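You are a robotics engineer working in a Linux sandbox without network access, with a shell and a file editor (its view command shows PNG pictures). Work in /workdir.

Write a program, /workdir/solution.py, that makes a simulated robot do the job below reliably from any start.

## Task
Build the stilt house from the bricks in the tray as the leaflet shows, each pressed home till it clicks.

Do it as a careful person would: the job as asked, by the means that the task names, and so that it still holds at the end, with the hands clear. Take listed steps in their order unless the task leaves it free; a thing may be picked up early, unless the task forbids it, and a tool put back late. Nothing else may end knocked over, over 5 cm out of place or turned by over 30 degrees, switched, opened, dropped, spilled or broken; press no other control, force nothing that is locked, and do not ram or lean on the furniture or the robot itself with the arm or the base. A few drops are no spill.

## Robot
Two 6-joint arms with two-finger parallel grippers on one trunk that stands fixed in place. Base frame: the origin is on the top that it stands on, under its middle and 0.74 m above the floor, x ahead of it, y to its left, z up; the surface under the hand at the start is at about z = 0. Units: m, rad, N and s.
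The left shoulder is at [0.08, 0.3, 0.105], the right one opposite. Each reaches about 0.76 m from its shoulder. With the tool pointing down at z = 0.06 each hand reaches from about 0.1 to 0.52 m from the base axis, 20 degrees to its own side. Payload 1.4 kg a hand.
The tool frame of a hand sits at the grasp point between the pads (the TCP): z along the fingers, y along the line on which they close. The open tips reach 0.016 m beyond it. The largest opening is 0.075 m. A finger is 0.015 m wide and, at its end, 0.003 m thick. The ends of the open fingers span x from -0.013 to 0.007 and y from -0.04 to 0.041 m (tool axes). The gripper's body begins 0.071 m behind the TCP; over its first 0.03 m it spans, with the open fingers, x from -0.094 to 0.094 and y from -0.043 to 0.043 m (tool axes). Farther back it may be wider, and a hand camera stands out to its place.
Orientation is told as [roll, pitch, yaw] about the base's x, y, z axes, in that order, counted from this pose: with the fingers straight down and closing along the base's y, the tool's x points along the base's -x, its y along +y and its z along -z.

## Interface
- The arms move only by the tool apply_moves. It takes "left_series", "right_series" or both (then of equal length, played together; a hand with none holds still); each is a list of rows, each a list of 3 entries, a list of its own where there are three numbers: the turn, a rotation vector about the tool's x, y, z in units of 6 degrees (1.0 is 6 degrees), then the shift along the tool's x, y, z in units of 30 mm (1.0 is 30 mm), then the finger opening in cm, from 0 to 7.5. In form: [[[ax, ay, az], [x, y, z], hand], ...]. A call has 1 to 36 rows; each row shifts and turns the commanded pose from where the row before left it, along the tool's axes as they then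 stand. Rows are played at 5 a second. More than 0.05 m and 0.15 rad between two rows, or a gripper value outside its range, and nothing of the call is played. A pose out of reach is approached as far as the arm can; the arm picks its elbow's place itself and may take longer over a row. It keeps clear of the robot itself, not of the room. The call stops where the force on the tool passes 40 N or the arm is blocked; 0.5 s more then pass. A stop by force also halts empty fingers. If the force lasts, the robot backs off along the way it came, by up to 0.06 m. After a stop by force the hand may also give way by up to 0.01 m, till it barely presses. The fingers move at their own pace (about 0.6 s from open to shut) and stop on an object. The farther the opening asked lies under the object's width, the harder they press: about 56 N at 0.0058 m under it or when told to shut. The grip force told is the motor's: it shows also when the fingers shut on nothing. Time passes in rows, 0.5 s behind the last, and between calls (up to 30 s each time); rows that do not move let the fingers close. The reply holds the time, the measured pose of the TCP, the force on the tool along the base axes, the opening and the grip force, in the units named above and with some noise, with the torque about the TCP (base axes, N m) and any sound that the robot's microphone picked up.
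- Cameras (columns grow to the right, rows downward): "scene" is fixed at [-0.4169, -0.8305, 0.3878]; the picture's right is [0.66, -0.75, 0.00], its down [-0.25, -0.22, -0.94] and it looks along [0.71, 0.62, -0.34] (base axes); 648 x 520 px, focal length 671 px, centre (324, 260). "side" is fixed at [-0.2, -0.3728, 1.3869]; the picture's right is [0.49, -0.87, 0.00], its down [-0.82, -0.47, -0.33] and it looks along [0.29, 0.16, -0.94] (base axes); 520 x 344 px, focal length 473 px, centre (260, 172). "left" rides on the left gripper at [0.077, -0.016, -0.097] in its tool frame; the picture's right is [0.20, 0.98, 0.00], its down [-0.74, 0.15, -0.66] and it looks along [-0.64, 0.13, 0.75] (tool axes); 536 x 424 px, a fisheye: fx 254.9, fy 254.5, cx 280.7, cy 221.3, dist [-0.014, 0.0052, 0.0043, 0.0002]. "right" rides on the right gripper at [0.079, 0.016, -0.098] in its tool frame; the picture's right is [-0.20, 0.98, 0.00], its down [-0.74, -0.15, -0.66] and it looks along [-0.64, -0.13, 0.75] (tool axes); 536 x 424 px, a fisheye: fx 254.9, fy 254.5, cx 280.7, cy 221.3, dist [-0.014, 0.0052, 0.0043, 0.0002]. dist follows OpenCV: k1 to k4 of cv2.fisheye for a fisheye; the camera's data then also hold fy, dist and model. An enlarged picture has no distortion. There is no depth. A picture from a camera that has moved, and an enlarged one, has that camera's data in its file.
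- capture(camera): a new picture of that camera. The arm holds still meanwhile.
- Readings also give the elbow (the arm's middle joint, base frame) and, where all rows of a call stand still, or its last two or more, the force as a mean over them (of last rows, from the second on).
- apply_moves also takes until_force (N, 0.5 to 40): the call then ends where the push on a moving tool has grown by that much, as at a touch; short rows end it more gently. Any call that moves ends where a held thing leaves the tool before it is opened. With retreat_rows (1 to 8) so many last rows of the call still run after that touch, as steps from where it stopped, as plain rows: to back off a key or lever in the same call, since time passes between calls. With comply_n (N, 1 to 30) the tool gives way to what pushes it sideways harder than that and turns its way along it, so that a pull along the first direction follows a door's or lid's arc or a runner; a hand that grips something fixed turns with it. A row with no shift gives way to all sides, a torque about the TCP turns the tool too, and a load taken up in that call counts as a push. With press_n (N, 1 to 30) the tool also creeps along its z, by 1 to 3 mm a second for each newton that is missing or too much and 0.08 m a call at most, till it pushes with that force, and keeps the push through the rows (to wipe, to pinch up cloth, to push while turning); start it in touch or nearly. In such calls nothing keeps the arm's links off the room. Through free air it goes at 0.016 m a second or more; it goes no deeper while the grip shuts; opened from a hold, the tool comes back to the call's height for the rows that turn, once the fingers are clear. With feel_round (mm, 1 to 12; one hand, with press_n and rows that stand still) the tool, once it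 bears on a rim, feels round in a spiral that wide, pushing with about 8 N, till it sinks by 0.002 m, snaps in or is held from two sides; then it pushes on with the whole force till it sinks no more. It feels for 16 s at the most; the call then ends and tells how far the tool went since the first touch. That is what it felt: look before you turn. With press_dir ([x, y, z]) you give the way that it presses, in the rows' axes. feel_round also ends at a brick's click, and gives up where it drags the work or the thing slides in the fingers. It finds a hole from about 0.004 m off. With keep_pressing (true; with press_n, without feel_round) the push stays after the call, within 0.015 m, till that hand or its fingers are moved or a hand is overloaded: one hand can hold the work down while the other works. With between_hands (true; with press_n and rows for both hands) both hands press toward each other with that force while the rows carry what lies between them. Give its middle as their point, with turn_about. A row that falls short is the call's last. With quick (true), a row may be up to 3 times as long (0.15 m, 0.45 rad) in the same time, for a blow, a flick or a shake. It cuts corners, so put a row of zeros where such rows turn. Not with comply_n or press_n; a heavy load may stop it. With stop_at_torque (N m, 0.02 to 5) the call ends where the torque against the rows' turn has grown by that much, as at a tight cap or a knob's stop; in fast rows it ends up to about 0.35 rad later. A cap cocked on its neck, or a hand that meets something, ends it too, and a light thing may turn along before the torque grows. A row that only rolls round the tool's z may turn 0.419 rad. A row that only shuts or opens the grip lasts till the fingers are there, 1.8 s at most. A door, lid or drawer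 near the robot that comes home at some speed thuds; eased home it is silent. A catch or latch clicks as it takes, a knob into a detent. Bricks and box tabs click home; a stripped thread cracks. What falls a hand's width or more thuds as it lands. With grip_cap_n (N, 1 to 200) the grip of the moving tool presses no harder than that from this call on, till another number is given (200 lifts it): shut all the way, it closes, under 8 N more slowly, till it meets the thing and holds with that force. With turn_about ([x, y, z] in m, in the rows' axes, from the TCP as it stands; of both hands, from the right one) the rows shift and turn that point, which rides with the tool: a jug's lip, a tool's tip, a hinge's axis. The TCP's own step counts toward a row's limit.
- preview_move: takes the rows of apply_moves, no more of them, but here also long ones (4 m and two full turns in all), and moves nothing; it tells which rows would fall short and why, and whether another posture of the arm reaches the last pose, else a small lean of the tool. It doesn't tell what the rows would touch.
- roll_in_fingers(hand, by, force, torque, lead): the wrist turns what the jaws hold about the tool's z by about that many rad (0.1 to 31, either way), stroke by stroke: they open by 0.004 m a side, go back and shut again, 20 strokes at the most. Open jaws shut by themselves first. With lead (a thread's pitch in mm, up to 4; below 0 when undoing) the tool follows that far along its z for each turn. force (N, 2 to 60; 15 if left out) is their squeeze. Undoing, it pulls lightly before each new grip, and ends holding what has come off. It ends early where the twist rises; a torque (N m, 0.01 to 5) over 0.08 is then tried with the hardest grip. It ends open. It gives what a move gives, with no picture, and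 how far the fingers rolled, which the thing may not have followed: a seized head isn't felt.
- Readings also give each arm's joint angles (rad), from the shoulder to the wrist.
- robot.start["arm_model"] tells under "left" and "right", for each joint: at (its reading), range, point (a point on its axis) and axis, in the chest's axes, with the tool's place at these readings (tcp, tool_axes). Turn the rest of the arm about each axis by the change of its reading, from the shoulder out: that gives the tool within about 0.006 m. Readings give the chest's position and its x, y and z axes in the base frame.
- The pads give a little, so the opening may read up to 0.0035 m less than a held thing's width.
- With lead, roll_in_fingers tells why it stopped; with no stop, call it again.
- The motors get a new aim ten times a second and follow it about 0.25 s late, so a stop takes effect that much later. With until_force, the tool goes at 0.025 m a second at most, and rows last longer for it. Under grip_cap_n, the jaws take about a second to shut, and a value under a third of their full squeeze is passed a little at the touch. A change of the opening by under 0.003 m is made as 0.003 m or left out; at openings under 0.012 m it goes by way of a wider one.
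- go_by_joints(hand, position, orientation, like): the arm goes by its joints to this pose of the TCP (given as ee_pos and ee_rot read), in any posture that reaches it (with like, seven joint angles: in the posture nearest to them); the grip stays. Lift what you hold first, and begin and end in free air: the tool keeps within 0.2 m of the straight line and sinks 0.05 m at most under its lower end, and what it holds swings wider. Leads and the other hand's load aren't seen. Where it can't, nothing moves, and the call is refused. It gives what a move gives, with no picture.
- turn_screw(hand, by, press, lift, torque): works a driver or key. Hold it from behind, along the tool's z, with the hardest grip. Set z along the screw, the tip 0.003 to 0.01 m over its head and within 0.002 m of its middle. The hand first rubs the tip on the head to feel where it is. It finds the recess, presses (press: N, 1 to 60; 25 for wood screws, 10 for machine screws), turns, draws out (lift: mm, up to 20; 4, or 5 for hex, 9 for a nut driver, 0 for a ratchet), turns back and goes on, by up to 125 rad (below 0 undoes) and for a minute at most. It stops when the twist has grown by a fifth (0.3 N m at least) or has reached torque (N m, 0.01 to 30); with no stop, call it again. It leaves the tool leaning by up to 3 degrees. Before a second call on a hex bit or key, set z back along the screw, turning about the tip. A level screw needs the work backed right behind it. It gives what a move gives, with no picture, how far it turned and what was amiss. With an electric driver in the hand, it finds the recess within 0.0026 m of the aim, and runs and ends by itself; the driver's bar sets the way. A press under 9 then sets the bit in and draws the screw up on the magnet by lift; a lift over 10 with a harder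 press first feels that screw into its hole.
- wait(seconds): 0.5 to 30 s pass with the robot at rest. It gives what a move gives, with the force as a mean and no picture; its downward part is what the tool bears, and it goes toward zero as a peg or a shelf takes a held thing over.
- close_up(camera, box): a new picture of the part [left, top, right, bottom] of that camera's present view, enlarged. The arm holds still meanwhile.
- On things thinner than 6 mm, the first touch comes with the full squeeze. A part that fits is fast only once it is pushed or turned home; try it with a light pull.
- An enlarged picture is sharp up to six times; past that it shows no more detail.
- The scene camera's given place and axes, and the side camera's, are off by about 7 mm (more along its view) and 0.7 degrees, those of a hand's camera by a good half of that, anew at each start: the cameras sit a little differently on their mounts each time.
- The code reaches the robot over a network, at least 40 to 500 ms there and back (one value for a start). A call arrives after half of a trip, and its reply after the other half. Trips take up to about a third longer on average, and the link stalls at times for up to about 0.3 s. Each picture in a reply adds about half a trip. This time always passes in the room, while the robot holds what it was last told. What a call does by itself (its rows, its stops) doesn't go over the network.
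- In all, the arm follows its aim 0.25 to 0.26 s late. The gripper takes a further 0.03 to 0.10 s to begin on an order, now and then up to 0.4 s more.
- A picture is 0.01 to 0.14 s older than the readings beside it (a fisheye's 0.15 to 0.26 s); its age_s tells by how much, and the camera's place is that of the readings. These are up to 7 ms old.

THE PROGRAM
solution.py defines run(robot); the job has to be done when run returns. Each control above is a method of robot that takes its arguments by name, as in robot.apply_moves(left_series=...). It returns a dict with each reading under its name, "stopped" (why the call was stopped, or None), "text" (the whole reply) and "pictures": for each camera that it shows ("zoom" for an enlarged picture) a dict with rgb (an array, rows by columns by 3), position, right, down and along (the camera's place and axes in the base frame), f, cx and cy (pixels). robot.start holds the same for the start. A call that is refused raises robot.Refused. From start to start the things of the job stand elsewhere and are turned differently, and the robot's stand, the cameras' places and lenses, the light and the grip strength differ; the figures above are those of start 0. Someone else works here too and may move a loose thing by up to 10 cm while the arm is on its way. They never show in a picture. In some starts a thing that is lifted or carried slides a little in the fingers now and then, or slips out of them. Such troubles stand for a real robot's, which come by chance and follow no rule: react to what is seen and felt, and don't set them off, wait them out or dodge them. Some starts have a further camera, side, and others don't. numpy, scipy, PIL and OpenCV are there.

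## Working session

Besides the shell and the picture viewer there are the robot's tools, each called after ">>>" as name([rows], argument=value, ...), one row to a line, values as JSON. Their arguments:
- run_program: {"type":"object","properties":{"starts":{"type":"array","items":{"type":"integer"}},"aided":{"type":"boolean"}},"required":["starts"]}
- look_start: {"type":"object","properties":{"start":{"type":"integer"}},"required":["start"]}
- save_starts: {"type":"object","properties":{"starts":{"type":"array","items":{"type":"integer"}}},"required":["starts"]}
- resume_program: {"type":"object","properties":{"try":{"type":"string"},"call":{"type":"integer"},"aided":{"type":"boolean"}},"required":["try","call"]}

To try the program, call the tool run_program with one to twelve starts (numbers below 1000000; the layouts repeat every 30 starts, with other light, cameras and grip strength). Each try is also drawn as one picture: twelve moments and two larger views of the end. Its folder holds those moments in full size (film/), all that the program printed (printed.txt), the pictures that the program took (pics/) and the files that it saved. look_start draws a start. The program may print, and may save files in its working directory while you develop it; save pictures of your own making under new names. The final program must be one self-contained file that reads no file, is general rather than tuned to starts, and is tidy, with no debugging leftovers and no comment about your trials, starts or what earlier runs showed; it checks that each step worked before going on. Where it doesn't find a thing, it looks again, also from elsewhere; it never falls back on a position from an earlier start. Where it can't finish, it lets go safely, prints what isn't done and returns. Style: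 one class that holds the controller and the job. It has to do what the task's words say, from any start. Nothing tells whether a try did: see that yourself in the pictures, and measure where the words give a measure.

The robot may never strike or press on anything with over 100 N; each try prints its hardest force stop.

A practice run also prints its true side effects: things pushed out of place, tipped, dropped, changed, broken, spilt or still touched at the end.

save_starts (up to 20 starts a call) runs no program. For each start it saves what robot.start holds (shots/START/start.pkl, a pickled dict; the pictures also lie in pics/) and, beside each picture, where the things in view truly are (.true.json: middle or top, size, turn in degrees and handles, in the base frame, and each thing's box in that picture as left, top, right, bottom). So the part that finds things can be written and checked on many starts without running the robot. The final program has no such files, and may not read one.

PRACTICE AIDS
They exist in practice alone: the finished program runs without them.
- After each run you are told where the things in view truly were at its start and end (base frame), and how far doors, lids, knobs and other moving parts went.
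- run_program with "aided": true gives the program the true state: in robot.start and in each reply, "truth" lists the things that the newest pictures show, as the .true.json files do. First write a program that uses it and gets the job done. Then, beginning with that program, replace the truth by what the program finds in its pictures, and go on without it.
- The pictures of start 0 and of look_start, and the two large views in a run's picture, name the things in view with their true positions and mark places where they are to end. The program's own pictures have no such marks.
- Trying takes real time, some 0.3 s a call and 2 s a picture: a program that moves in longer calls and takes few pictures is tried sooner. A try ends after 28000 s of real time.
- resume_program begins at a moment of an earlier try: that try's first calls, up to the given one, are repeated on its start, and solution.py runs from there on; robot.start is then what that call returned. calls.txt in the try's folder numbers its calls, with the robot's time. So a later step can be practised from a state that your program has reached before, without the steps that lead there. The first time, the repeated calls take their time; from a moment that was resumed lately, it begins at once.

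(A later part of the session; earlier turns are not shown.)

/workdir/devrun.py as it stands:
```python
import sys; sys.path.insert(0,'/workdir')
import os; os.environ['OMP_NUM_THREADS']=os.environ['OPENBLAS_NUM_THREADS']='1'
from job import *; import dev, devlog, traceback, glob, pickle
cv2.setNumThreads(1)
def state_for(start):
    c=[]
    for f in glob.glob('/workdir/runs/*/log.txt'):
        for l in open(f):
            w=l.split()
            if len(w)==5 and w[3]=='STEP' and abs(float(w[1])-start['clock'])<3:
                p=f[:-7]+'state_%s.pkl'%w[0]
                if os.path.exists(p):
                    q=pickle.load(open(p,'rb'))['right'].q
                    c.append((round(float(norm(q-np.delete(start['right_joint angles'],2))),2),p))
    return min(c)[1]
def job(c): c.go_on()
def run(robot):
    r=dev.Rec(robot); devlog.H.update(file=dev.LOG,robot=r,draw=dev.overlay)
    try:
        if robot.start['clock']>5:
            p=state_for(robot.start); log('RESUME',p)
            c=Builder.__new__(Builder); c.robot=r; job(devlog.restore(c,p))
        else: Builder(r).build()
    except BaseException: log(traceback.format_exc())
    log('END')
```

```bash
cd /workdir && cat geo.py arm.py body.py
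```

```text
from contextlib import suppress
from itertools import islice
from types import SimpleNamespace as NS

import cv2
import numpy as np
from scipy.optimize import least_squares
from scipy.spatial import ConvexHull

# ---------------------------------------------------------------- rigid motions

EYE = np.eye(4)
DOWN = np.diag([-1.0, 1.0, -1.0])


def rx(a):
    c, s = np.cos(a), np.sin(a)
    return np.array([[1, 0, 0], [0, c, -s], [0, s, c]])


def ry(a):
    c, s = np.cos(a), np.sin(a)
    return np.array([[c, 0, s], [0, 1, 0], [-s, 0, c]])


def rz(a):
    c, s = np.cos(a), np.sin(a)
    return np.array([[c, -s, 0], [s, c, 0], [0, 0, 1]])


def rotation(vector):
    return cv2.Rodrigues(np.array(vector, float))[0]


def rotvec(R):
    v = np.array([R[2, 1] - R[1, 2], R[0, 2] - R[2, 0], R[1, 0] - R[0, 1]]) / 2
    s, c = np.linalg.norm(v), (R[0, 0] + R[1, 1] + R[2, 2] - 1) / 2
    if c < -0.99:
        return cv2.Rodrigues(np.ascontiguousarray(R[:3, :3]))[0].ravel()
    return v * np.arctan2(s, c) / s if s > 1e-9 else v


def pose(R=EYE[:3, :3], p=(0, 0, 0)):
    T = np.eye(4)
    T[:3, :3], T[:3, 3] = R, p
    return T


def shift(x=0.0, y=0.0, z=0.0):
    return pose(p=(x, y, z))


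def inverse(T):
    return pose(T[:3, :3].T, -T[:3, :3].T @ T[:3, 3])


def apply(T, points):
    return np.asarray(points) @ T[:3, :3].T + T[:3, 3]


def nudge(x):
    """The pose for a small turn x[:3] and shift x[3:]."""
    return pose(rotation(x[:3]), x[3:])


def gap(A, B):
    """The turn and shift that lead from pose A to pose B, in A's axes."""
    D = inverse(A) @ B
    return np.r_[rotvec(D), D[:3, 3]]


def heading(T):
    return np.arctan2(T[1, 0], T[0, 0])


def levelled(T):
    return pose(rz(heading(T)), T[:3, 3])


def upright(T):
    return T[2, 2] > 0.96


def norm(v):
    return np.linalg.norm(v, axis=-1)


# ---------------------------------------------------------------- shapes

PITCH, BRICK, PLATE, PLAY = 0.016, 0.0192, 0.0064, 0.0002
STUD_HEIGHT, STUD_RADIUS, HOLE_RADIUS = 0.0045, 0.0046, 0.0028
TRAY, RIM, TRAY_HALF = 0.004, 0.011, np.array([0.132, 0.37])
WINDOW_SIDE, WINDOW_SILL, WINDOW_LINTEL = 0.005, 0.006, 0.006


def planes_of(corners):
    return np.unique(ConvexHull(corners).equations.round(7), axis=0)


def line_points(a, b, step=0.0015):
    a, b = np.array(a, float), np.array(b, float)
    n = max(2, int(norm(b - a) / step))
    return a + (np.arange(n)[:, None] + 0.5) / n * (b - a), np.tile((b - a) / norm(b - a), (n, 1))


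def rests_of(corners, centre, turns):
    """The poses in which a shape can lie on the level z = 0 with its centre over the origin, upright first."""
    rests = []
    for plane in sorted(planes_of(corners), key=lambda p: p[2]):
        axis = np.cross(plane[:3], (0, 0, -1)) + (1e-9, 0, 0)
        T = pose(rotation(axis / norm(axis) * np.arccos(np.clip(-plane[2], -1, 1))))
        T = shift(*-apply(T, centre)[:2], -plane[3]) @ T
        feet = apply(T, corners)
        stable = ConvexHull(feet[feet[:, 2] < 3e-4, :2]).equations[:, 2].max() < -0.13 * apply(T, centre)[2]
        if stable and not any(norm(rz(2 * np.pi * k / turns) @ T[2, :3] - R[2, :3]) < 0.2 for k in range(turns) for R in rests):
            rests.append(T)
    return rests


def make_shape(nx, ny, height, slope=0, window=False):
    """A brick of nx by ny studs about the middle of its underside; a slope falls toward +x, to that height.

    edges holds points on its visible edges, each with its tangent and, where one side of the
    edge is known to be the brighter, the way to that side.
    """
    a, b = nx * PITCH / 2 - PLAY, ny * PITCH / 2 - PLAY
    top = [(a, slope), (PITCH - nx * PITCH / 2, height)] if slope else [(a, height)]
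    profile = [(-a, 0), (a, 0)] + top + [(-a, height)]
    outlines = [profile]
    if window:
        w, lo, hi = a - WINDOW_SIDE, WINDOW_SILL, height - WINDOW_LINTEL
        outlines.append([(-w, lo), (w, lo), (w, hi), (-w, hi)])
    lines = [((x, -b, z), (x, b, z)) for x, z in profile]
    lines += [((x0, y, z0), (x1, y, z1)) for o in outlines for y in (-b, b)
              for (x0, z0), (x1, z1) in zip(o, o[1:] + o[:1])]
    edges = [np.c_[p, t, 0 * p] for p, t in (line_points(*line) for line in lines)]
    studs = PITCH * np.array([(i - (nx - 1) / 2, j - (ny - 1) / 2)
                              for i in range(1 if slope else nx) for j in range(ny)])
    rim = height + STUD_HEIGHT
    for radius, z, n, side in ((STUD_RADIUS, rim, 14, -1), (HOLE_RADIUS, rim, 12, 1), (STUD_RADIUS, height, 10, 1)):
        t = (np.arange(n) + 0.5) * 2 * np.pi / n
        out, along = np.c_[np.cos(t), np.sin(t), 0 * t], np.c_[-np.sin(t), np.cos(t), 0 * t]
        edges += [np.c_[out * radius + (x, y, z), along, side * out] for x, y in studs]
    corners = np.array([(x, y, z) for x, z in profile for y in (-b, b)])
    turns = 1 if slope else 4 if nx == ny else 2
    tops = [(x + i * STUD_RADIUS, y + j * STUD_RADIUS, rim) for x, y in studs for i, j in ((1, 0), (-1, 0), (0, 1), (0, -1))]
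    hull = np.vstack([corners, tops])
    hull, centre = hull[ConvexHull(hull).vertices], np.array([0, 0, height / 2])
    return NS(edges=np.vstack(edges), corners=hull, planes=planes_of(corners), studs=studs, half=np.array([a, b]),
              height=height, centre=centre, rests=rests_of(hull, centre, turns), turns=turns, slope=slope > 0, window=window)


SHAPES = {
    "green": make_shape(8, 8, PLATE),
    "brown": make_shape(2, 2, BRICK),
    "beige": make_shape(6, 3, PLATE),
    "white": make_shape(4, 1, 2 * BRICK, window=True),
    "yellow": make_shape(4, 1, 2 * BRICK, window=True),
    "red": make_shape(3, 4, BRICK, slope=0.007),
    "black": make_shape(4, 2, PLATE),
    "grey": make_shape(2, 2, BRICK, slope=0.0073),
    "blue": make_shape(2, 2, BRICK),
}
# Lightness, redness and yellowness of the kinds against what they lie on, then that itself; and their spreads.
COLOURS = np.array([(-1.28, -1.0, 0.04), (-1.29, 0.38, 0.37), (-0.29, 0.06, 0.27), (-0.05, -0.06, -0.16),
                    (-0.55, 0.35, 1.39), (-0.84, 1.47, 0.8), (-1.55, -0.1, -0.33), (-0.52, -0.06, -0.22),
                    (-1.02, -0.55, -1.43), (0, 0, 0)], np.float32)
COLOUR_SPREADS = np.array([(0.4, 0.3, 0.15), (0.3, 0.13, 0.24), (0.3, 0.06, 0.09), (0.22, 0.05, 0.07),
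                           (0.35, 0.12, 0.35), (0.35, 0.35, 0.25), (0.27, 0.07, 0.12), (0.22, 0.05, 0.07),
                           (0.35, 0.2, 0.35), (0.35, 0.05, 0.06)], np.float32)

# The outline of the finger on the tool's +y side as the hand camera sees it; y counts from its pad.
FINGER_OUTLINE = 1e-3 * np.array([(6.7, 21.6, -45), (6.6, 7.7, -11.2), (6.7, 2.9, 16), (6.7, 0, 16),
                                  (-5.9, 0, 16), (-32.6, 0.9, -15)])
# Cuts through that finger: z, its front and back along x, its thickness.
FINGER_CUTS = 1e-3 * np.array([(16, 6.7, -5.9, 2.9), (-11.2, 6.7, -29.5, 7.7), (-33, 6.7, -52, 16.6),
                               (-46, 6.7, -94, 22), (-62, 6.7, -94, 23)])
TIP = 0.016


def solid(corners):
    return NS(corners=np.array(corners), planes=planes_of(corners), studs=())


def box(xs, ys, zs):
    return solid([(x, y, z) for x in xs for y in ys for z in zs])


def drum(x, y, radius, zs):
    return solid([(x + radius * np.cos(a), y + radius * np.sin(a), z) for a in np.arange(10) * np.pi / 5 for z in zs])


# The robot's pole and the feet of its arms.
ROBOT = [(shape, EYE) for shape in [drum(0, 0, 0.056, (0, 0.045)), drum(0, 0, 0.044, (0, 0.11)), drum(-0.02, 0, 0.04, (0, 0.3))]
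         + [drum(0.06, y, 0.052, (0, 0.15)) for y in (-0.3, 0.3)]
         + [box((0.022, 0.098), (y - 0.102, y + 0.102), (0, 0.003)) for y in (-0.3, 0.3)]]
# In the tray's frame: its rim, and the leaflet's stand, which leans back behind it.
RIMS = ([box(side * TRAY_HALF[0] + np.array([-0.004, 0.004]), TRAY_HALF[1] * np.array([-1, 1]), (0, RIM)) for side in (1, -1)]
        + [box(TRAY_HALF[0] * np.array([-1, 1]), side * TRAY_HALF[1] + np.array([-0.004, 0.004]), (0, RIM)) for side in (1, -1)])
LEAFLET = solid([(x, y, z) for x, z in ((0.145, 0), (0.285, 0.275), (0.33, 0)) for y in (-0.21, 0.24)])


def lowest(shape, T):
    return apply(T, shape.corners)[:, 2].min()


def alike(shape, T):
    """The poses of a shape that can't be told from T."""
    return [T @ pose(rz(2 * np.pi * k / shape.turns)) for k in range(shape.turns)]


def settled(shape, T):
    """The pose in which a shape comes to rest when it is let go at T."""
    rest = max((R for rest in shape.rests for R in alike(shape, rest)), key=lambda R: R[2, :3] @ T[2, :3])
    return pose(rz(heading(T @ inverse(rest))), (*apply(T, shape.centre)[:2], lowest(shape, T))) @ rest


def finger_edges(width):
    edges = []
    for side in (1, -1):
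        outline = (FINGER_OUTLINE + (0, width / 2, 0)) * (1, side, 1)
        outward = [(0, side, 0), (0, side, 0), (1, 0, 1), (0, -side, 0), (0, -side, 0)]
        for a, b, out in zip(outline, outline[1:], outward):
            p, t = line_points(a, b, 0.001)
            edges.append(np.c_[p, t, np.tile(out, (len(p), 1))])
    return np.vstack(edges)


def finger_solids(width, grow=0.001):
    """Convex pieces that hold the fingers and the gripper's body, in the tool frame."""
    pieces = [[(x, y, z) for x in (0.008, -0.096) for y in (-0.045, 0.045) for z in (-0.056, -0.2)]]
    for side in (1, -1):
        for pair in zip(FINGER_CUTS, FINGER_CUTS[1:]):
            pieces.append([(x, side * (width / 2 + y), z + grow) for z, front, back, thick in pair
                           for x in (front + grow, back - grow) for y in (-grow, thick + grow)])
    return [solid(corners) for corners in pieces]


def hand_points(side):
    """Points that stand for a hand: x, y, z in the tool frame, a radius, and the finger (1, -1 or 0) that carries each."""
    points = []
    for z in np.r_[np.arange(0.016, -0.015, -0.003), np.arange(-0.02, -0.063, -0.007)]:
        front, back, thick = (np.interp(-z, -FINGER_CUTS[:, 0], column) for column in FINGER_CUTS.T[1:])
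        xs = np.linspace(back, front, int((front - back) / (0.003 + 0.15 * (TIP - z))) + 2)
        points += [(x, finger * y, z, 0.04 * max(0, -z), finger) for x in xs for y in (0, thick) for finger in (1, -1)]
    points += [(x, y, -0.062, 0.01, 0) for x in np.linspace(-0.088, 0, 6) for y in np.linspace(-0.04, 0.04, 6)]
    points += [(x, y, -0.08, 0.016, 0) for x in (-0.08, -0.044, -0.008) for y in (-0.03, 0, 0.03)]
    points += [(0.081, 0.016 * side, -0.101, 0.023, 0), (0.05, 0.012 * side, -0.11, 0.012, 0), (0.025, 0.008 * side, -0.118, 0.012, 0)]
    return np.array(points + [(-0.044, 0, z, 0.045, 0) for z in (-0.115, -0.145, -0.175)])


def outline_points(shape):
    """Points with no radius on a shape's edges."""
    return np.pad(np.vstack([shape.corners, shape.edges[~shape.edges[:, 6:].any(1), :3][::4]]), ((0, 0), (0, 1)))


def moved_balls(T, balls):
    return np.c_[apply(T, balls[:, :3]), balls[:, 3]]


def clearance(balls, solids, enough=0.02):
    """How far balls (x, y, z, radius) stay from (shape, pose) solids, up to what is enough."""
    radii = balls[:, 3:]
    low, high, least = (balls[:, :3] - radii).min(0), (balls[:, :3] + radii).max(0), enough
    for shape, T in solids:
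        corners = apply(T, shape.corners)
        start, end = corners.min(0) - least, corners.max(0) + least
        if least < -0.001 or (start > high).any() or (end < low).any():
            continue
        near = balls[((balls[:, :3] + radii > start) & (balls[:, :3] - radii < end)).all(1)]
        if len(near):
            local = (near[:, :3] - T[:3, 3]) @ T[:3, :3]
            away = (local @ shape.planes[:, :3].T + shape.planes[:, 3]).max(1)
            if len(shape.studs):
                first, last = shape.studs[0], shape.studs[-1]
                stud = np.clip(first + np.round((local[:, :2] - first) / PITCH) * PITCH, first, last)
                above = np.abs(local[:, 2] - shape.height) - STUD_HEIGHT
                away = np.minimum(away, np.maximum(norm(local[:, :2] - stud) - STUD_RADIUS, above))
            least = min(least, (away - near[:, 3]).min())
    return least


def hidden(shape, T, points):
    """Which points a shape at T hides from an eye at the origin."""
    back = inverse(T)
    local, eye = apply(back, points), back[:3, 3]
    planes = shape.planes
    at_eye, at_point = planes[:, :3] @ eye + planes[:, 3] + 5e-5, local @ planes[:, :3].T + planes[:, 3] + 5e-5
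    out = ~((at_eye >= 0) & (at_point >= 0)).any(1)
    at_point = at_point[out]
    t = at_eye / (at_eye - at_point + 1e-12)
    out[out] = (np.where((at_eye > 0) & (at_point < 0), t, 0).max(1)
                < np.where((at_eye < 0) & (at_point > 0), t, 1).min(1))
    if len(shape.studs):
        ray = local - eye
        t = (np.array([shape.height, shape.height + STUD_HEIGHT - 5e-5]) - eye[2]) / (ray[:, 2:] + 1e-12)
        lo, hi = np.clip(t.min(1), 0, 1), np.clip(t.max(1), 0, 1)
        start, run = eye[:2] + lo[:, None] * ray[:, :2], (hi - lo)[:, None] * ray[:, :2]
        i = np.flatnonzero((hi > lo) & ~out & (np.abs(start) < shape.half + 0.01).all(1))
        to_stud, run = shape.studs[None] - start[i, None], run[i, None]
        s = np.clip((to_stud * run).sum(2) / ((run ** 2).sum(2) + 1e-14), 0, 1)
        out[i] = (norm(to_stud - s[..., None] * run) < STUD_RADIUS - 5e-5).any(1)
    return out


def moved_edges(T, edges):
    R = T[:3, :3].T
    return np.c_[apply(T, edges[:, :3]), edges[:, 3:6] @ R, edges[:, 6:] @ R]


# ---------------------------------------------------------------- pictures

def project(picture, points):
    """Pixels of points given in the camera's frame."""
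    x, y, z = np.moveaxis(np.asarray(points), -1, 0)
    if "dist" in picture:
        r = np.hypot(x, y) + 1e-12
        t = np.arctan2(r, z)
        scale = t * (1 + sum(k * t ** (2 * i + 2) for i, k in enumerate(picture["dist"]))) / r
    else:
        scale = 1 / np.maximum(z, 1e-6)
    return np.stack([picture["cx"] - 0.5 + picture["f"] * x * scale,
                     picture["cy"] - 0.5 + picture.get("fy", picture["f"]) * y * scale], -1)


def sample(image, pixels):
    pixels = pixels.astype(np.float32)
    return cv2.remap(image, pixels[..., 0], pixels[..., 1], cv2.INTER_LINEAR, borderMode=cv2.BORDER_REPLICATE)


def make_patch(view, centre, radius, scale):
    """The part of a view round a point, as if seen head-on at so many pixels a metre."""
    aim = apply(inverse(view.camera), centre)
    ahead = aim / norm(aim)
    right = np.cross((0, 1, 0), ahead)
    right /= norm(right)
    R = np.c_[right, np.cross(ahead, right), ahead]
    half, f = int(radius * scale), scale * norm(aim)
    grid = (np.arange(2 * half) + 0.5 - half) / f
    pixels = project(view.picture, np.stack(np.broadcast_arrays(grid[None], grid[:, None], 1.0), -1) @ R.T)
    source = view.picture["rgb"].astype(np.float32)
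    shrink = norm(pixels[half, half + 1] - pixels[half, half])
    source = cv2.GaussianBlur(source, (0, 0), max(0.6, 0.8 * shrink))
    valid = ((pixels > 1) & (pixels < np.array(source.shape[1::-1]) - 2)).all(-1)
< truncated lines 345-585 >
...nk for each N m of load.
GIVE = 1 / np.array([80, 80, 80, 10, 10, 10]) + (0.001, 0.001, 0.001, 0.003, 0.003, 0)
# Guesses and spreads of an arm's errors: six joint offsets, the give of four joints under the
# arm's weight, the camera's turn and shift on its mount, and the turn and shift of the arm's foot.
ERROR_GUESS = np.r_[np.zeros(6), 0.001, 0.002, 0.022, 0.02, np.zeros(6), 0, -0.012, np.zeros(4)]
ERROR_SPREAD = np.r_[0.02, 0.02, 0.02, 0.05, 0.04, 0.07, 0.001, 0.002, 0.005, 0.01, [0.005] * 3, [0.0005] * 3,
                     0.01, 0.01, 0.001, 0.01, 0.01, 0.003]


def foot(side):
    return np.array([0.06, -0.3 * side, 0])


def links(side, q):
    """Where the shoulder, the elbow and the wrist's two joints are, and the tool's pose."""
    turn, pitch = rz(side * q[0]), np.cumsum(q[1:4])
    chain = [SHOULDER, ry(pitch[0])[:, 2] * UPPER_ARM, ry(pitch[1]) @ FOREARM, ry(pitch[2])[:, 2] * WRIST]
    joints = np.cumsum(chain, 0) @ turn.T + foot(side)
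    R = turn @ ry(pitch[2] - np.pi) @ rx(side * (np.pi / 2 - q[4])) @ rz(-side * q[5]) @ DOWN
    return joints, pose(R, joints[3] + R @ HAND)


def forward(side, q):
    return links(side, q)[1]


def backward(side, T):
    """The joint angles for a tool pose, whatever their range, or None if it is too far."""
    wrist = T[:3, 3] - T[:3, :3] @ HAND - foot(side)
    turn = np.arctan2(wrist[1], wrist[0])
    M = rz(-turn) @ T[:3, :3] @ DOWN
    pitch, lean, roll = np.arctan2(M[0, 2], M[2, 2]), np.arcsin(-M[1, 2]), np.arctan2(M[1, 0], M[1, 1])
    out, up = np.hypot(*wrist[:2]) - SHOULDER[0] + WRIST * np.sin(pitch), wrist[2] - SHOULDER[2] + WRIST * np.cos(pitch)
    fore = np.hypot(FOREARM[0], FOREARM[2])
    bend = (out ** 2 + up ** 2 - UPPER_ARM ** 2 - fore ** 2) / (2 * UPPER_ARM * fore)
    if abs(bend) > 1:
        return None
    shoulder = np.arctan2(out, up) - np.arctan2(fore * np.sqrt(1 - bend ** 2), UPPER_ARM + fore * bend)
    elbow = np.arccos(bend) - np.arctan2(FOREARM[0], FOREARM[2])
    return np.array([side * turn, shoulder, elbow, pitch + np.pi - shoulder - elbow, np.pi / 2 - side * lean, -side * roll])


def joint_room(q):
    """How far the joints are from their ends and the elbow from being straight."""
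    return -1.0 if q is None else min((q - JOINT_RANGE[0]).min(), (JOINT_RANGE[1] - q).min(), q[2] - 0.45)


def own_room(side, q):
    """How far the gripper and its camera are from where the robot stops them short of itself."""
    joints, tool = links(side, q)
    balls = apply(tool, [(-0.037, 0, -0.045), (0.084, 0.018 * side, -0.108)])
    rooms = []
    for start, run, radius in ((foot(side), (0, 0, 0.05), 0.077), (joints[0], joints[1] - joints[0], 0.04), ((-0.017, 0, 0), (0, 0, 0.1), 0.054)):
        along = np.clip((balls - start) @ run / np.dot(run, run), 0, 1)
        rooms.append(norm(balls - start - np.outer(along, run)) - radius - (0.07, 0.016))
    return np.min(rooms)


def leverage(side, q, point):
    """The torques with which the joints push down by a newton through a point of the tool frame."""
    heights = [apply(forward(side, q + step), point)[2] for step in np.vstack([0 * q, 1e-4 * np.eye(6)])]
    return (heights[0] - np.array(heights[1:])) / 1e-4


def true_joints(side, q, errors):
    """The links' angles for the angles that the motors read."""
    joints, tool = links(side, q)
    points = np.vstack([joints, apply(tool, (-0.04, 0, -0.11))]) @ rz(side * q[0])
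    weights = np.array([0, 9.8, 4.9, 3.9, 7.8])
    torques = [weights[i:] @ (points[i:, 0] - points[i, 0]) for i in range(3)]
    torques.append(side * weights[3:] @ (points[3:, 1] - points[3, 1]))
    return q + errors[:6] + np.r_[0, torques * errors[6:10], 0]


def stand(side, errors):
    return shift(*foot(side)) @ nudge(errors[16:22]) @ shift(*-foot(side))


def true_tool(side, q, errors):
    return stand(side, errors) @ forward(side, true_joints(side, q, errors))


def joints_for(arm, T):
    """What the motors have to read for the tool to be truly at T, or None."""
    wanted = backward(arm.side, inverse(arm.stand) @ T)
    if wanted is None:
        return None
    q = wanted - arm.errors[:6]
    for _ in range(2):
        q = q + wanted - true_joints(arm.side, q, arm.errors)
    return q


def read_tool(reply, name):
    roll, pitch, yaw = reply[name + "_ee_rot"]
    return pose(rz(yaw) @ ry(pitch) @ rx(roll) @ DOWN, reply[name + "_ee_pos"])


def read_camera(picture):
    u, _, vt = np.linalg.svd(np.array([picture["right"], picture["down"], picture["along"]]).T)
    return pose(u @ vt, picture["position"])
from arm import *
from devlog import log, overlay


def line(side, a, b):
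    """Joint angles along the straight way of the tool from one posture to another."""
    A, B = forward(side, a), forward(side, b)
    step = gap(A, B)
    way = [backward(side, A @ nudge(step * t)) for t in np.linspace(0, 1, 3 + int(norm(step[3:]) / 0.006))]
    return sweep(a, b) if any(q is None for q in way) else np.array(way)


def sweep(a, b):
    return np.linspace(a, b, 3 + int(np.abs(b - a).max() / 0.03))


def timed(side, way, pace):
    """A way's postures row by row, with a soft start and end."""
    poses = [forward(side, q) for q in way]
    steps = np.array([gap(a, b) for a, b in zip(poses, poses[1:])])
    run = np.r_[0, np.cumsum(np.maximum(norm(steps[:, :3]) / 0.125, norm(steps[:, 3:]) / 0.04) / pace + 1e-9)]
    for count in range(1, 999):
        i = np.arange(count) + 0.5
        done = np.cumsum(np.minimum(1, np.minimum(i / 1.5, i[::-1] / 2.5)))
        if done[-1] >= run[-1]:
            return np.array([np.interp(done * run[-1] / done[-1], run, angles) for angles in way.T]).T


def model_edges(pieces):
    return np.vstack([moved_edges(place, shape.edges) for shape, place in pieces])


def on_plane(T, eye, z):
    """A pose moved along the line of sight to a height."""
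    return shift(*(T[:3, 3] - eye) * (z - T[2, 3]) / (T[2, 3] - eye[2])) @ T


def placed(pieces, T):
    return [(shape, T @ place) for shape, place in pieces]


class Controller:
    def __init__(self, robot):
        self.robot, self.sounds, self.random = robot, [], np.random.default_rng(0)
        self.arms = self.right, self.left = [self.make_arm(*a) for a in (("right", 1), ("left", -1))]

    def make_arm(self, name, side):
        start = self.robot.start
        tool, lens = read_tool(start, name), start["pictures"][name]
        mount, q = inverse(tool) @ read_camera(lens), backward(side, tool)
        return NS(name=name, side=side, q=q, command=None, lean=np.zeros(6), opening=0.075, width=0.075, held=None,
                  lag=1e-3 * np.array([(-5, -22, -12, -11, -11, -11), (6, 15, 14, 9, 13, 12)]), lens=lens,
                  points=hand_points(side), told_mount=mount, mount=mount, errors=ERROR_GUESS, stand=stand(side, ERROR_GUESS), sightings=[])

    # ------------------------------------------------------------ moving

    def call(self, control, **arguments):
        reply = getattr(self.robot, control)(**arguments)
        for arm in self.arms:
            if arm.name + "_ee_pos" in reply:
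                q = backward(arm.side, read_tool(reply, arm.name))
                arm.q = np.delete(reply[arm.name + "_joint angles"], 2) if joint_room(q) < 0 else q
                arm.width = reply[arm.name + "_width"]
        self.reply = reply
        self.sounds += [sound for sound in ("click", "pop") if sound in reply.get("heard", "")]
        return reply

    def resync(self, arm):
        """Put the commanded pose, which a stop leaves unknown, where the hand is."""
        tool = forward(arm.side, arm.q)
        R = tool[:3, :3] @ DOWN
        angles = [np.arctan2(R[2, 1], R[2, 2]), -np.arcsin(R[2, 0]), heading(R)]
        arm.command, arm.lean = arm.q, np.zeros(6)
        self.call("go_by_joints", hand=arm.name, position=tool[:3, 3].tolist(), orientation=[float(a) for a in angles])

    def play(self, arm, commands):
        """Command these postures, one a row."""
        rows, last = [], forward(arm.side, arm.command)
        for q in commands:
            goal = forward(arm.side, q)
            whole = gap(last, goal)
            count = int(max(norm(whole[:3]) / 0.148, norm(whole[3:]) / 0.049)) + 1
            poses = [last @ nudge(whole * i / count) for i in range(count + 1)]
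            for step in map(gap, poses, poses[1:]):
                rows.append([(step[:3] / np.radians(6)).tolist(), (step[3:] / 0.03).tolist(), float(100 * arm.opening)])
            last = goal
        for i in range(0, len(rows), 36):
            reply = self.call("apply_moves", **{arm.name + "_series": rows[i:i + 36]})
            if reply["stopped"] or any("out of reach" in key for key in reply):
                arm.command = None
                raise RuntimeError(f"the {arm.name} arm was stopped")
        arm.command = commands[-1]

    def follow(self, arm, ways, pace=1.0, hold=0, then=()):
        """Go along ways and then further postures, leading each joint by what its friction holds it back."""
        if arm.command is None:
            self.resync(arm)
        commands, last = [], ways[0][0]
        for q in [q for way in ways for q in timed(arm.side, way, pace)] + list(then):
            arm.lean = np.where(np.abs(q - last) > 3e-4, np.where(q > last, arm.lag[1], arm.lag[0]), arm.lean)
            commands.append(np.clip(q + arm.lean, JOINT_RANGE[0] + 0.01, JOINT_RANGE[1] - 0.01))
            last = q
        self.play(arm, commands + commands[-1:] * hold)

    def learn_lag(self, arm):
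        """Learn from the end of a move through free air how far each joint stays behind."""
        joints = (arm.lean > arm.lag.mean(0)).astype(int), range(6)
        arm.lag[joints] = np.clip(arm.lag[joints] + 0.6 * (arm.command - arm.q - arm.lag[joints]), -0.04, 0.04)

    def grip(self, arm, opening):
        if arm.command is None:
            self.resync(arm)
        arm.opening = float(np.clip(opening, 0, 0.075))
        self.play(arm, [arm.command] * 2)

    def tool(self, arm):
        return true_tool(arm.side, arm.q, arm.errors)

    # ------------------------------------------------------------ seeing

    def look(self, arm, centre, radius):
        """An enlarged picture of a ball in the room, or None if that is out of view."""
        aim = apply(inverse(self.tool(arm) @ arm.mount), centre)
        middle, half = project(arm.lens, aim), max(45, 1.05 * arm.lens["f"] * np.arctan(radius / norm(aim)))
        size = arm.lens["rgb"].shape[1::-1]
        if (middle < 10).any() or (middle + 10 > size).any():
            return None
        box = np.clip([middle - half, middle + half], 0, size).ravel()
        picture = self.robot.close_up(camera=arm.name, box=box.tolist())["pictures"]["zoom"]
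        return self.view_of(arm, picture)

    def view_of(self, arm, picture):
        q = backward(arm.side, read_camera(picture) @ inverse(arm.told_mount))
        tool = true_tool(arm.side, q, arm.errors)
        return NS(picture=picture, q=q, tool=tool, camera=tool @ arm.mount @ nudge(arm.errors[10:16]),
                  hand=[(solid, tool) for solid in finger_solids(arm.width)])

    def fit(self, view, pieces, guess, spread, reach, turns=(0,), others=(), centre=None, radius=None, depths=(0,)):
        """Find a model of (shape, pose) pieces within reach of a guessed pose, turned by one of turns."""
        edges = model_edges(pieces)
        if centre is None:
            middle = (edges[:, :3].min(0) + edges[:, :3].max(0)) / 2
            centre, radius = apply(guess, middle), norm(edges[:, :3] - middle).max() + 0.003
        ray = view.camera[:3, 3] - centre
        sharp = view.picture["f"] / norm(ray)

        def seen(patch, T):
            return seen_edges(patch, edges, T, view.hand + list(others) + placed(pieces, T))

        patch = make_patch(view, centre, radius + reach, min(2000, 180 / (radius + reach), 1.5 * sharp))
        found = []
        for turn in turns:
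            T = guess @ pose(rz(turn))
            e = seen(patch, T)
            found += [(*slide(patch, e, shift(*ray * depth) @ T, reach), e) for depth in depths if len(e) > 20]
        if reach > 0.02:
            again = [on_plane(T, view.camera[:3, 3], guess[2, 3]) for _, T, _ in sorted(found, key=lambda a: -a[0])[:8]]
            found = [(*slide(patch, e, T, reach), e) for T in again for e in [seen(patch, T)] if len(e) > 20]
        fits = []
        for _, T, e in sorted(found, key=lambda a: -a[0])[:3]:
            prior = guess @ pose(rz(heading(inverse(guess) @ T))) if len(turns) > 3 else guess
            fits.append((refine([(patch, e)], T, prior, spread), prior))
        if not fits:
            return NS(T=guess, score=0, count=0)
        best, prior = max(fits, key=lambda f: f[0].score)
        patch = make_patch(view, apply(best.T @ inverse(guess), centre), radius, min(3500, 300 / radius, 1.5 * sharp))
        e = seen(patch, best.T)
        if len(e) < 20:
            return NS(T=guess, score=0, count=0)
        best = refine([(patch, e)], best.T, prior, spread)
        best.patch, best.edges = patch, e
        return best

    def find_mount(self, arm):
        """Find where the camera truly sits from how it sees the fingers."""
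        sights = []
        for opening in (0.04, 0.075):
            self.grip(arm, opening)
            self.play(arm, [arm.command])
            view = self.look(arm, apply(self.tool(arm), (0, 0, -0.005)), 0.06)
            patch = make_patch(NS(picture=view.picture, camera=arm.told_mount), (0, 0, 0), 0.06, 3000)
            sights.append((patch, seen_edges(patch, finger_edges(arm.width), EYE, [])))
        ray = arm.told_mount[:3, 3] / norm(arm.told_mount[:3, 3])
        starts = sorted((slide(*sight, shift(*ray * depth), 0.014) for sight in sights
                         for depth in np.linspace(-0.012, 0.012, 13)), key=lambda a: -a[0])
        fit = max((refine(sights, T, EYE, [0.007] * 3 + [0.005] * 3) for _, T in starts[:5]), key=lambda f: f.score)
        arm.mount = inverse(fit.T) @ arm.told_mount
        log('mount %.2f' % fit.score, gap(arm.told_mount, arm.mount) * 1e3)
        return fit.score

    def calibrate(self, arm, base, loose):
        """Fit the arm's errors, and the base plate's pose, to all sightings of that plate."""
        def plate(x):
            return base @ pose(rz(x[22]), (x[23], x[24], 0))

        def misses(x):
            mount, out = arm.mount @ nudge(x[10:16]), []
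            for q, X in arm.sightings:
                miss = gap(plate(x), true_tool(arm.side, q, x) @ mount @ X)
                miss = miss / np.repeat((0.012, 0.003), 3) / norm(X[:3, 3])
                out.append(miss / (1 + (miss / 3) ** 2) ** 0.35)
            return np.r_[np.ravel(out), (x[:22] - ERROR_GUESS) / ERROR_SPREAD, x[22:] / (5 * loose, loose, loose)]

        x = least_squares(misses, np.r_[arm.errors, 0, 0, 0], x_scale=0.01, ftol=1e-4).x
        arm.errors, arm.stand = x[:22], stand(arm.side, x)
        return plate(x)
```

```bash
cd /workdir && cp devrun.py solution.py && sed -n '/^def make_patch/,$p' geo.py && sed -n 1,22p arm.py && wc -l geo.py arm.py body.py see.py plan.py job.py
```

```text
def make_patch(view, centre, radius, scale):
    """The part of a view round a point, as if seen head-on at so many pixels a metre."""
    aim = apply(inverse(view.camera), centre)
    ahead = aim / norm(aim)
    right = np.cross((0, 1, 0), ahead)
    right /= norm(right)
    R = np.c_[right, np.cross(ahead, right), ahead]
    half, f = int(radius * scale), scale * norm(aim)
    grid = (np.arange(2 * half) + 0.5 - half) / f
    pixels = project(view.picture, np.stack(np.broadcast_arrays(grid[None], grid[:, None], 1.0), -1) @ R.T)
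    source = view.picture["rgb"].astype(np.float32)
    shrink = norm(pixels[half, half + 1] - pixels[half, half])
    source = cv2.GaussianBlur(source, (0, 0), max(0.6, 0.8 * shrink))
    valid = ((pixels > 1) & (pixels < np.array(source.shape[1::-1]) - 2)).all(-1)
    rgb = sample(source, pixels)
    valid = cv2.erode(valid.astype(np.uint8), np.ones((7, 7), np.uint8), borderValue=0)
    return NS(camera=view.camera @ pose(R), lens=dict(f=f, cx=half, cy=half), rgb=rgb, tones=tones_of(rgb), valid=valid,
              scale=scale, cache={})


def seen_edges(patch, edges, T, solids):
    """Those edge points of a model at T that lie in the patch and that no (shape, pose) hides."""
    back = inverse(patch.camera)
    points = apply(back @ T, edges[:, :3])
    pixels = np.clip(project(patch.lens, points), 0, len(patch.valid) - 1).astype(int)
    keep = np.flatnonzero((patch.valid[pixels[:, 1], pixels[:, 0]] > 0) & (points[:, 2] > 0.02))
    for shape, place in solids:
        keep = keep[~hidden(shape, back @ place, points[keep])]
    return edges[keep]


def edge_pixels(patch, edges, T):
    """Pixels of edge points, their normals (toward the brighter side) and whether that side is known."""
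    e = moved_edges(inverse(patch.camera) @ T, edges)
    pixels = project(patch.lens, e[:, :3])
    along = project(patch.lens, e[:, :3] + 1e-4 * e[:, 3:6]) - pixels
    normals = along[:, ::-1] * (-1, 1) / (norm(along)[:, None] + 1e-12)
    side = ((project(patch.lens, e[:, :3] + 1e-4 * e[:, 6:]) - pixels) * normals).sum(1)
    return pixels, normals * np.where(side < 0, -1, 1)[:, None], edges[:, 6:].any(1)


def saturate(contrast):
    return contrast / (contrast + 0.12)


def find_edges(patch, pixels, normals, signed, reach):
    """Offset and strength of the likeliest edge along each normal."""
    steps = np.arange(-reach - 2, reach + 3)
    line = pixels[:, None] + steps[:, None] * normals[:, None]
    across = normals[:, None, ::-1] * (1, -1)
    profile = sum(sample(patch.tones, line + k * across) for k in (-1.5, 0, 1.5)) / 3
    slope = profile[:, 2:] - profile[:, :-2]
    strength = np.where(signed[:, None], np.maximum(slope[..., 0], -0.25 * slope[..., 0]), norm(slope))
    inner = strength[:, 1:-1]
    score = ((inner >= strength[:, :-2]) & (inner > strength[:, 2:])) * saturate(inner)
    score = score * np.exp(-0.5 * (steps[2:-2] / (0.6 * reach)) ** 2)
    i, j = np.arange(len(pixels)), score.argmax(1)
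    a, b, c = strength[i, j], strength[i, j + 1], strength[i, j + 2]
    found = score[i, j] > 0
    return (steps[j + 2] + 0.5 * (a - c) / np.minimum(a - 2 * b + c, -1e-6)) * found, b * found


def refine(sights, T, prior, spread, reaches=(5, 4, 3, 2, 2)):
    """Fit a model's pose to the edges in one or more (patch, edge points).

    spread tells how far the pose may lie from prior: three turns and three shifts, in its axes.
    """
    stiffness = 4 / np.square(spread)
    for reach in reaches:
        matches = []
        for patch, edges in sights:
            pixels, normals, signed = edge_pixels(patch, edges, T)
            offsets, strength = find_edges(patch, pixels, normals, signed, reach)
            matches.append((normals, (pixels * normals).sum(1) + offsets, saturate(strength) * (strength > 0.02)))
        for _ in range(3):
            A, b, merits = np.zeros((6, 6)), stiffness * gap(T, prior), []
            for (patch, edges), (normals, wanted, trust) in zip(sights, matches):
                to_camera = inverse(patch.camera) @ T
                points = apply(to_camera, edges[:, :3])
                miss = wanted - (project(patch.lens, points) * normals).sum(1)
                pull = np.c_[normals, -(normals * points[:, :2]).sum(1) / points[:, 2]]
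                pull = patch.lens["f"] / points[:, 2:] * pull @ to_camera[:3, :3]
                J = np.c_[np.cross(edges[:, :3], pull), pull]
                weighted = J.T * trust / (1 + (miss / (0.3 * reach)) ** 2)
                A, b = A + weighted @ J, b + weighted @ miss
                merits.append(trust * np.exp(-0.5 * (miss / 0.8) ** 2))
            T = T @ nudge(np.linalg.solve(A + np.diag(stiffness), b))
    merits = np.concatenate(merits)
    return NS(T=T, score=merits.mean(), merits=merits, information=A / 4, count=len(merits))


def responses(patch, margin):
    """Half-size maps of how well an edge fits each pixel: 16 signed directions, then 8 unsigned."""
    if margin not in patch.cache:
        small = cv2.resize(patch.tones, None, fx=0.5, fy=0.5, interpolation=cv2.INTER_AREA)
        gx, gy = cv2.Sobel(small, -1, 1, 0) / 4, cv2.Sobel(small, -1, 0, 1) / 4
        grey, full = np.hypot(gx[..., 0], gy[..., 0]) + 1e-4, np.sqrt((gx ** 2 + gy ** 2).sum(2)) + 1e-4
        angles = np.arange(16) * np.pi / 8
        maps = [np.maximum((gx[..., 0] * np.cos(a) + gy[..., 0] * np.sin(a)) / grey, 0) ** 3 * saturate(grey)
                for a in angles]
        maps += [(norm(gx * np.cos(a) + gy * np.sin(a)) / full) ** 4 * saturate(full) for a in angles[:8]]
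        valid = patch.valid[::2, ::2]
        maps = [cv2.GaussianBlur(m, (0, 0), 0.8) - 0.8 * cv2.GaussianBlur(m, (0, 0), 5) for m in maps]
        patch.cache[margin] = np.array([np.pad(m * valid, margin) for m in maps], np.float32)
    return patch.cache[margin]


def slide(patch, edges, T, reach):
    """Shift a model across the patch to where its edges fit best: the score and the pose."""
    margin = int(reach * patch.scale / 2)
    maps = responses(patch, margin)
    edges = edges[::max(1, len(edges) // 400)]
    pixels, normals, signed = edge_pixels(patch, edges, T)
    bins = np.round(np.arctan2(normals[:, 1], normals[:, 0]) * 8 / np.pi).astype(int)
    bins = np.where(signed, bins % 16, 16 + bins % 8)
    cells = np.clip(np.round(pixels / 2 - 0.25), 0, len(patch.valid) // 2 - 1).astype(int)
    total = np.zeros((2 * margin + 1,) * 2, np.float32)
    for k, (x, y) in zip(bins, cells):
        total += maps[k, y:y + 2 * margin + 1, x:x + 2 * margin + 1]
    row, column = np.unravel_index(total.argmax(), total.shape)
    depth = apply(inverse(patch.camera) @ T, edges[:, :3].mean(0))[2]
    step = patch.camera[:3, :2] @ (np.array([column, row]) - margin) * 2 * depth / patch.lens["f"]
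    return total.max() / len(edges), shift(*step) @ T


def tones_of(rgb):
    """Lightness, redness and yellowness, on a log scale."""
    r, g, b = np.moveaxis(np.log(rgb + 20.0), -1, 0)
    return np.stack([np.log(rgb.mean(-1) + 20), 1.2 * (r - g), 0.7 * (r + g) - 1.4 * b], -1).astype(np.float32)


def cover(view, solids):
    """The pixels of a view that these (shape, pose) fill."""
    mask = np.zeros(view.picture["rgb"].shape[:2], np.uint8)
    for shape, T in solids:
        corners = apply(inverse(view.camera) @ T, shape.corners)
        corners = corners[corners[:, 2] > 0]
        if len(corners) > 2:
            pixels = np.clip(project(view.picture, corners), -5000, 5000)
            cv2.fillConvexPoly(mask, cv2.convexHull(pixels.round().astype(np.int32)), 1)
    return mask


def usable(view, solids=()):
    """The pixels of a view that show neither the hand, these solids nor the lens's rim."""
    picture = view.picture
    free = 1 - cover(view, view.hand + list(solids))
    free[[0, -1]] = free[:, [0, -1]] = 0
    if "dist" in picture:
        free &= cv2.circle(0 * free, (int(picture["cx"]), int(picture["cy"])), int(picture["f"]), 1, -1)
    return cv2.erode(free, np.ones((7, 7), np.uint8))


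def on_level(view, pixels, z):
    """Where the rays through these pixels meet a level plane."""
    picture = view.picture
    u = (np.reshape(pixels, (-1, 2)) + 0.5 - (picture["cx"], picture["cy"])) / (picture["f"], picture.get("fy", picture["f"]))
    if "dist" in picture:
        u = cv2.fisheye.undistortPoints(u[None], np.eye(3), np.array(picture["dist"], float))[0]
    rays = np.c_[u, np.ones(len(u))] @ view.camera[:3, :3].T
    return view.camera[:3, 3] + rays * (z - view.camera[2, 3]) / np.minimum(rays[:, 2:], -0.05)


def colour_names(view, free):
    """For each pixel the number of the kind whose colour it has."""
    tones = tones_of(cv2.GaussianBlur(view.picture["rgb"], (0, 0), 1.0))
    busy = cv2.GaussianBlur(cv2.cornerMinEigenVal(tones[..., 0].copy(), 7, ksize=3), (0, 0), 2) > 0.03 ** 2
    plain, ground = (free > 0) & ~busy, np.median(tones[free > 0], 0)
    for tolerance in ((1.1, 0.15, 0.3), (0.4, 0.08, 0.1)):
        weight = plain * (np.abs(tones - ground) < tolerance).all(2)
        sums = cv2.resize(np.dstack([tones * weight[..., None], weight]).astype(np.float32), None, fx=0.25, fy=0.25,
                          interpolation=cv2.INTER_AREA)
        sums = cv2.GaussianBlur(sums, (0, 0), 4) + 0.03 * cv2.GaussianBlur(sums, (0, 0), 12)
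        ground = cv2.resize(sums[..., :3] / (sums[..., 3:] + 1e-9), free.shape[::-1])
    costs = [(((tones - ground - colour) / spread) ** 2).sum(2) + np.log(spread).sum()
             for colour, spread in zip(COLOURS, COLOUR_SPREADS)]
    return np.argmin(costs, 0)


def blobs(mask, least):
    """The outlines of a mask's patches of at least so many pixels, the largest first."""
    mask = mask.astype(np.uint8)
    for operation, size in ((cv2.MORPH_OPEN, 3), (cv2.MORPH_CLOSE, 5), (cv2.MORPH_OPEN, 7)):
        mask = cv2.morphologyEx(mask, operation, cv2.getStructuringElement(cv2.MORPH_ELLIPSE, (size, size)))
    outlines = cv2.findContours(mask, cv2.RETR_EXTERNAL, cv2.CHAIN_APPROX_NONE)[0]
    return sorted((o[:, 0] for o in outlines if cv2.contourArea(o) >= least), key=cv2.contourArea, reverse=True)


def greens(view, solids=()):
    tones = tones_of(cv2.GaussianBlur(view.picture["rgb"], (0, 0), 0.8))
    return (tones[..., 1] < -0.2) * (tones[..., 2] > -0.45) * usable(view, solids)


def green_patches(view):
    """Outlines of the green patches that have about the base plate's size, each with a pose for it."""
    found = []
    for outline in blobs(greens(view), 300):
        flat = on_level(view, outline, 0.01)[:, :2].astype(np.float32)
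        middle, size, angle = cv2.minAreaRect(flat)
        misfit = np.abs(np.log(np.array(size) / 0.13 + 1e-6)).sum() + 2 - 2 * cv2.contourArea(flat) / (np.prod(size) + 1e-9)
        if misfit < 1.2:
            found.append((misfit, outline, pose(rz(np.radians(angle)), (*middle, TRAY))))
    return [f[1:] for f in sorted(found, key=lambda f: f[0])]


def fit_outline(view, shape, outline, guess):
    """The pose near a guess at which a shape has this outline in the picture."""
    t = np.arange(48) * np.pi / 24
    ways = np.array([np.cos(t), np.sin(t)])
    size = view.picture["f"] / norm(guess[:3, 3] - view.camera[:3, 3]) * 0.001

    def misses(x):
        pixels = project(view.picture, apply(inverse(view.camera) @ guess @ nudge(x), shape.corners))
        return np.r_[((pixels @ ways).max(0) - (outline @ ways).max(0) - 0.7) / size, x / (0.06, 0.06, 0.1, 0.05, 0.05, 0.02)]

    return guess @ nudge(least_squares(misses, np.zeros(6), loss="cauchy", x_scale=0.01).x)


def find_tray(views, inside):
    """The pose of the tray round a point, with x toward its far side."""
    cell, count = 0.002, 340
    steps = cell * np.arange(-count, count + 1)
    grid = np.stack(np.broadcast_arrays(inside[0] + steps, inside[1] + steps[:, None], RIM), -1)
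    total, weights = 0, 0.05
    for view in views:
        points = apply(inverse(view.camera), grid)
        pixels, steep = project(view.picture, points), view.camera[2, 3] / norm(points)
        light = cv2.GaussianBlur(sample(tones_of(view.picture["rgb"])[..., 0], pixels), (0, 0), 1)
        weight = cv2.erode(sample(usable(view), pixels), np.ones((5, 5))) * (steep > 0.3) * steep ** 2
        total += weight * np.minimum(cv2.morphologyEx(light, cv2.MORPH_TOPHAT, np.ones((6, 6))), 0.12)
        weights += weight
    ridges, (a, b) = (total / weights).astype(np.float32), np.round(TRAY_HALF / cell).astype(int)

    def best_at(degrees):
        turned = cv2.warpAffine(ridges, cv2.getRotationMatrix2D((count, count), degrees, 1), ridges.shape)
        sides = []
        for axis, run, away in ((1, (1, 2 * b), a), (0, (2 * a, 1), b)):
            line = cv2.blur(turned, run)
            line = np.clip(line - np.maximum(np.roll(line, 4, axis), np.roll(line, -4, axis)), 0, 0.05)
            line = cv2.GaussianBlur(line, (0, 0), 1.5) + 0.003
            sides += [np.roll(line, k, axis)[count - b:count + b, count - a:count + a] for k in (away, -away)]
        _, score, _, at = cv2.minMaxLoc(np.prod(sides, 0))
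        return score, degrees, cell * (at[0] - a), cell * (at[1] - b)

    rough = max(map(best_at, np.arange(-75, 75, 1.0)))[1]
    _, degrees, x, y = max(map(best_at, rough + np.arange(-0.8, 0.9, 0.2)))
    return pose(rz(np.radians(degrees)), (*inside[:2], 0)) @ shift(x, y)
from geo import *

# ---------------------------------------------------------------- arms

JOINT_RANGE = np.array([(-2.583, -1.536, 0.035, -1.536, 0.035, -2.059), (3.019, 2.059, 3.054, 1.536, 3.107, 2.059)])
SHOULDER, UPPER_ARM, FOREARM = np.array([0.02, 0, 0.105]), 0.264, np.array([-0.06, 0, 0.245])
WRIST, HAND = 0.074, np.array([0.044, 0, 0.1663])
# How far a joint's command has to lead its link for each N m of load.
GIVE = 1 / np.array([80, 80, 80, 10, 10, 10]) + (0.001, 0.001, 0.001, 0.003, 0.003, 0)
# Guesses and spreads of an arm's errors: six joint offsets, the give of four joints under the
# arm's weight, the camera's turn and shift on its mount, and the turn and shift of the arm's foot.
ERROR_GUESS = np.r_[np.zeros(6), 0.001, 0.002, 0.022, 0.02, np.zeros(6), 0, -0.012, np.zeros(4)]
ERROR_SPREAD = np.r_[0.02, 0.02, 0.02, 0.05, 0.04, 0.07, 0.001, 0.002, 0.005, 0.01, [0.005] * 3, [0.0005] * 3,
                     0.01, 0.01, 0.001, 0.01, 0.01, 0.003]


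def foot(side):
    return np.array([0.06, -0.3 * side, 0])


def links(side, q):
    """Where the shoulder, the elbow and the wrist's two joints are, and the tool's pose."""
  577 geo.py
  108 arm.py
  206 body.py
   91 see.py
  260 plan.py
  539 job.py
 1781 total
```

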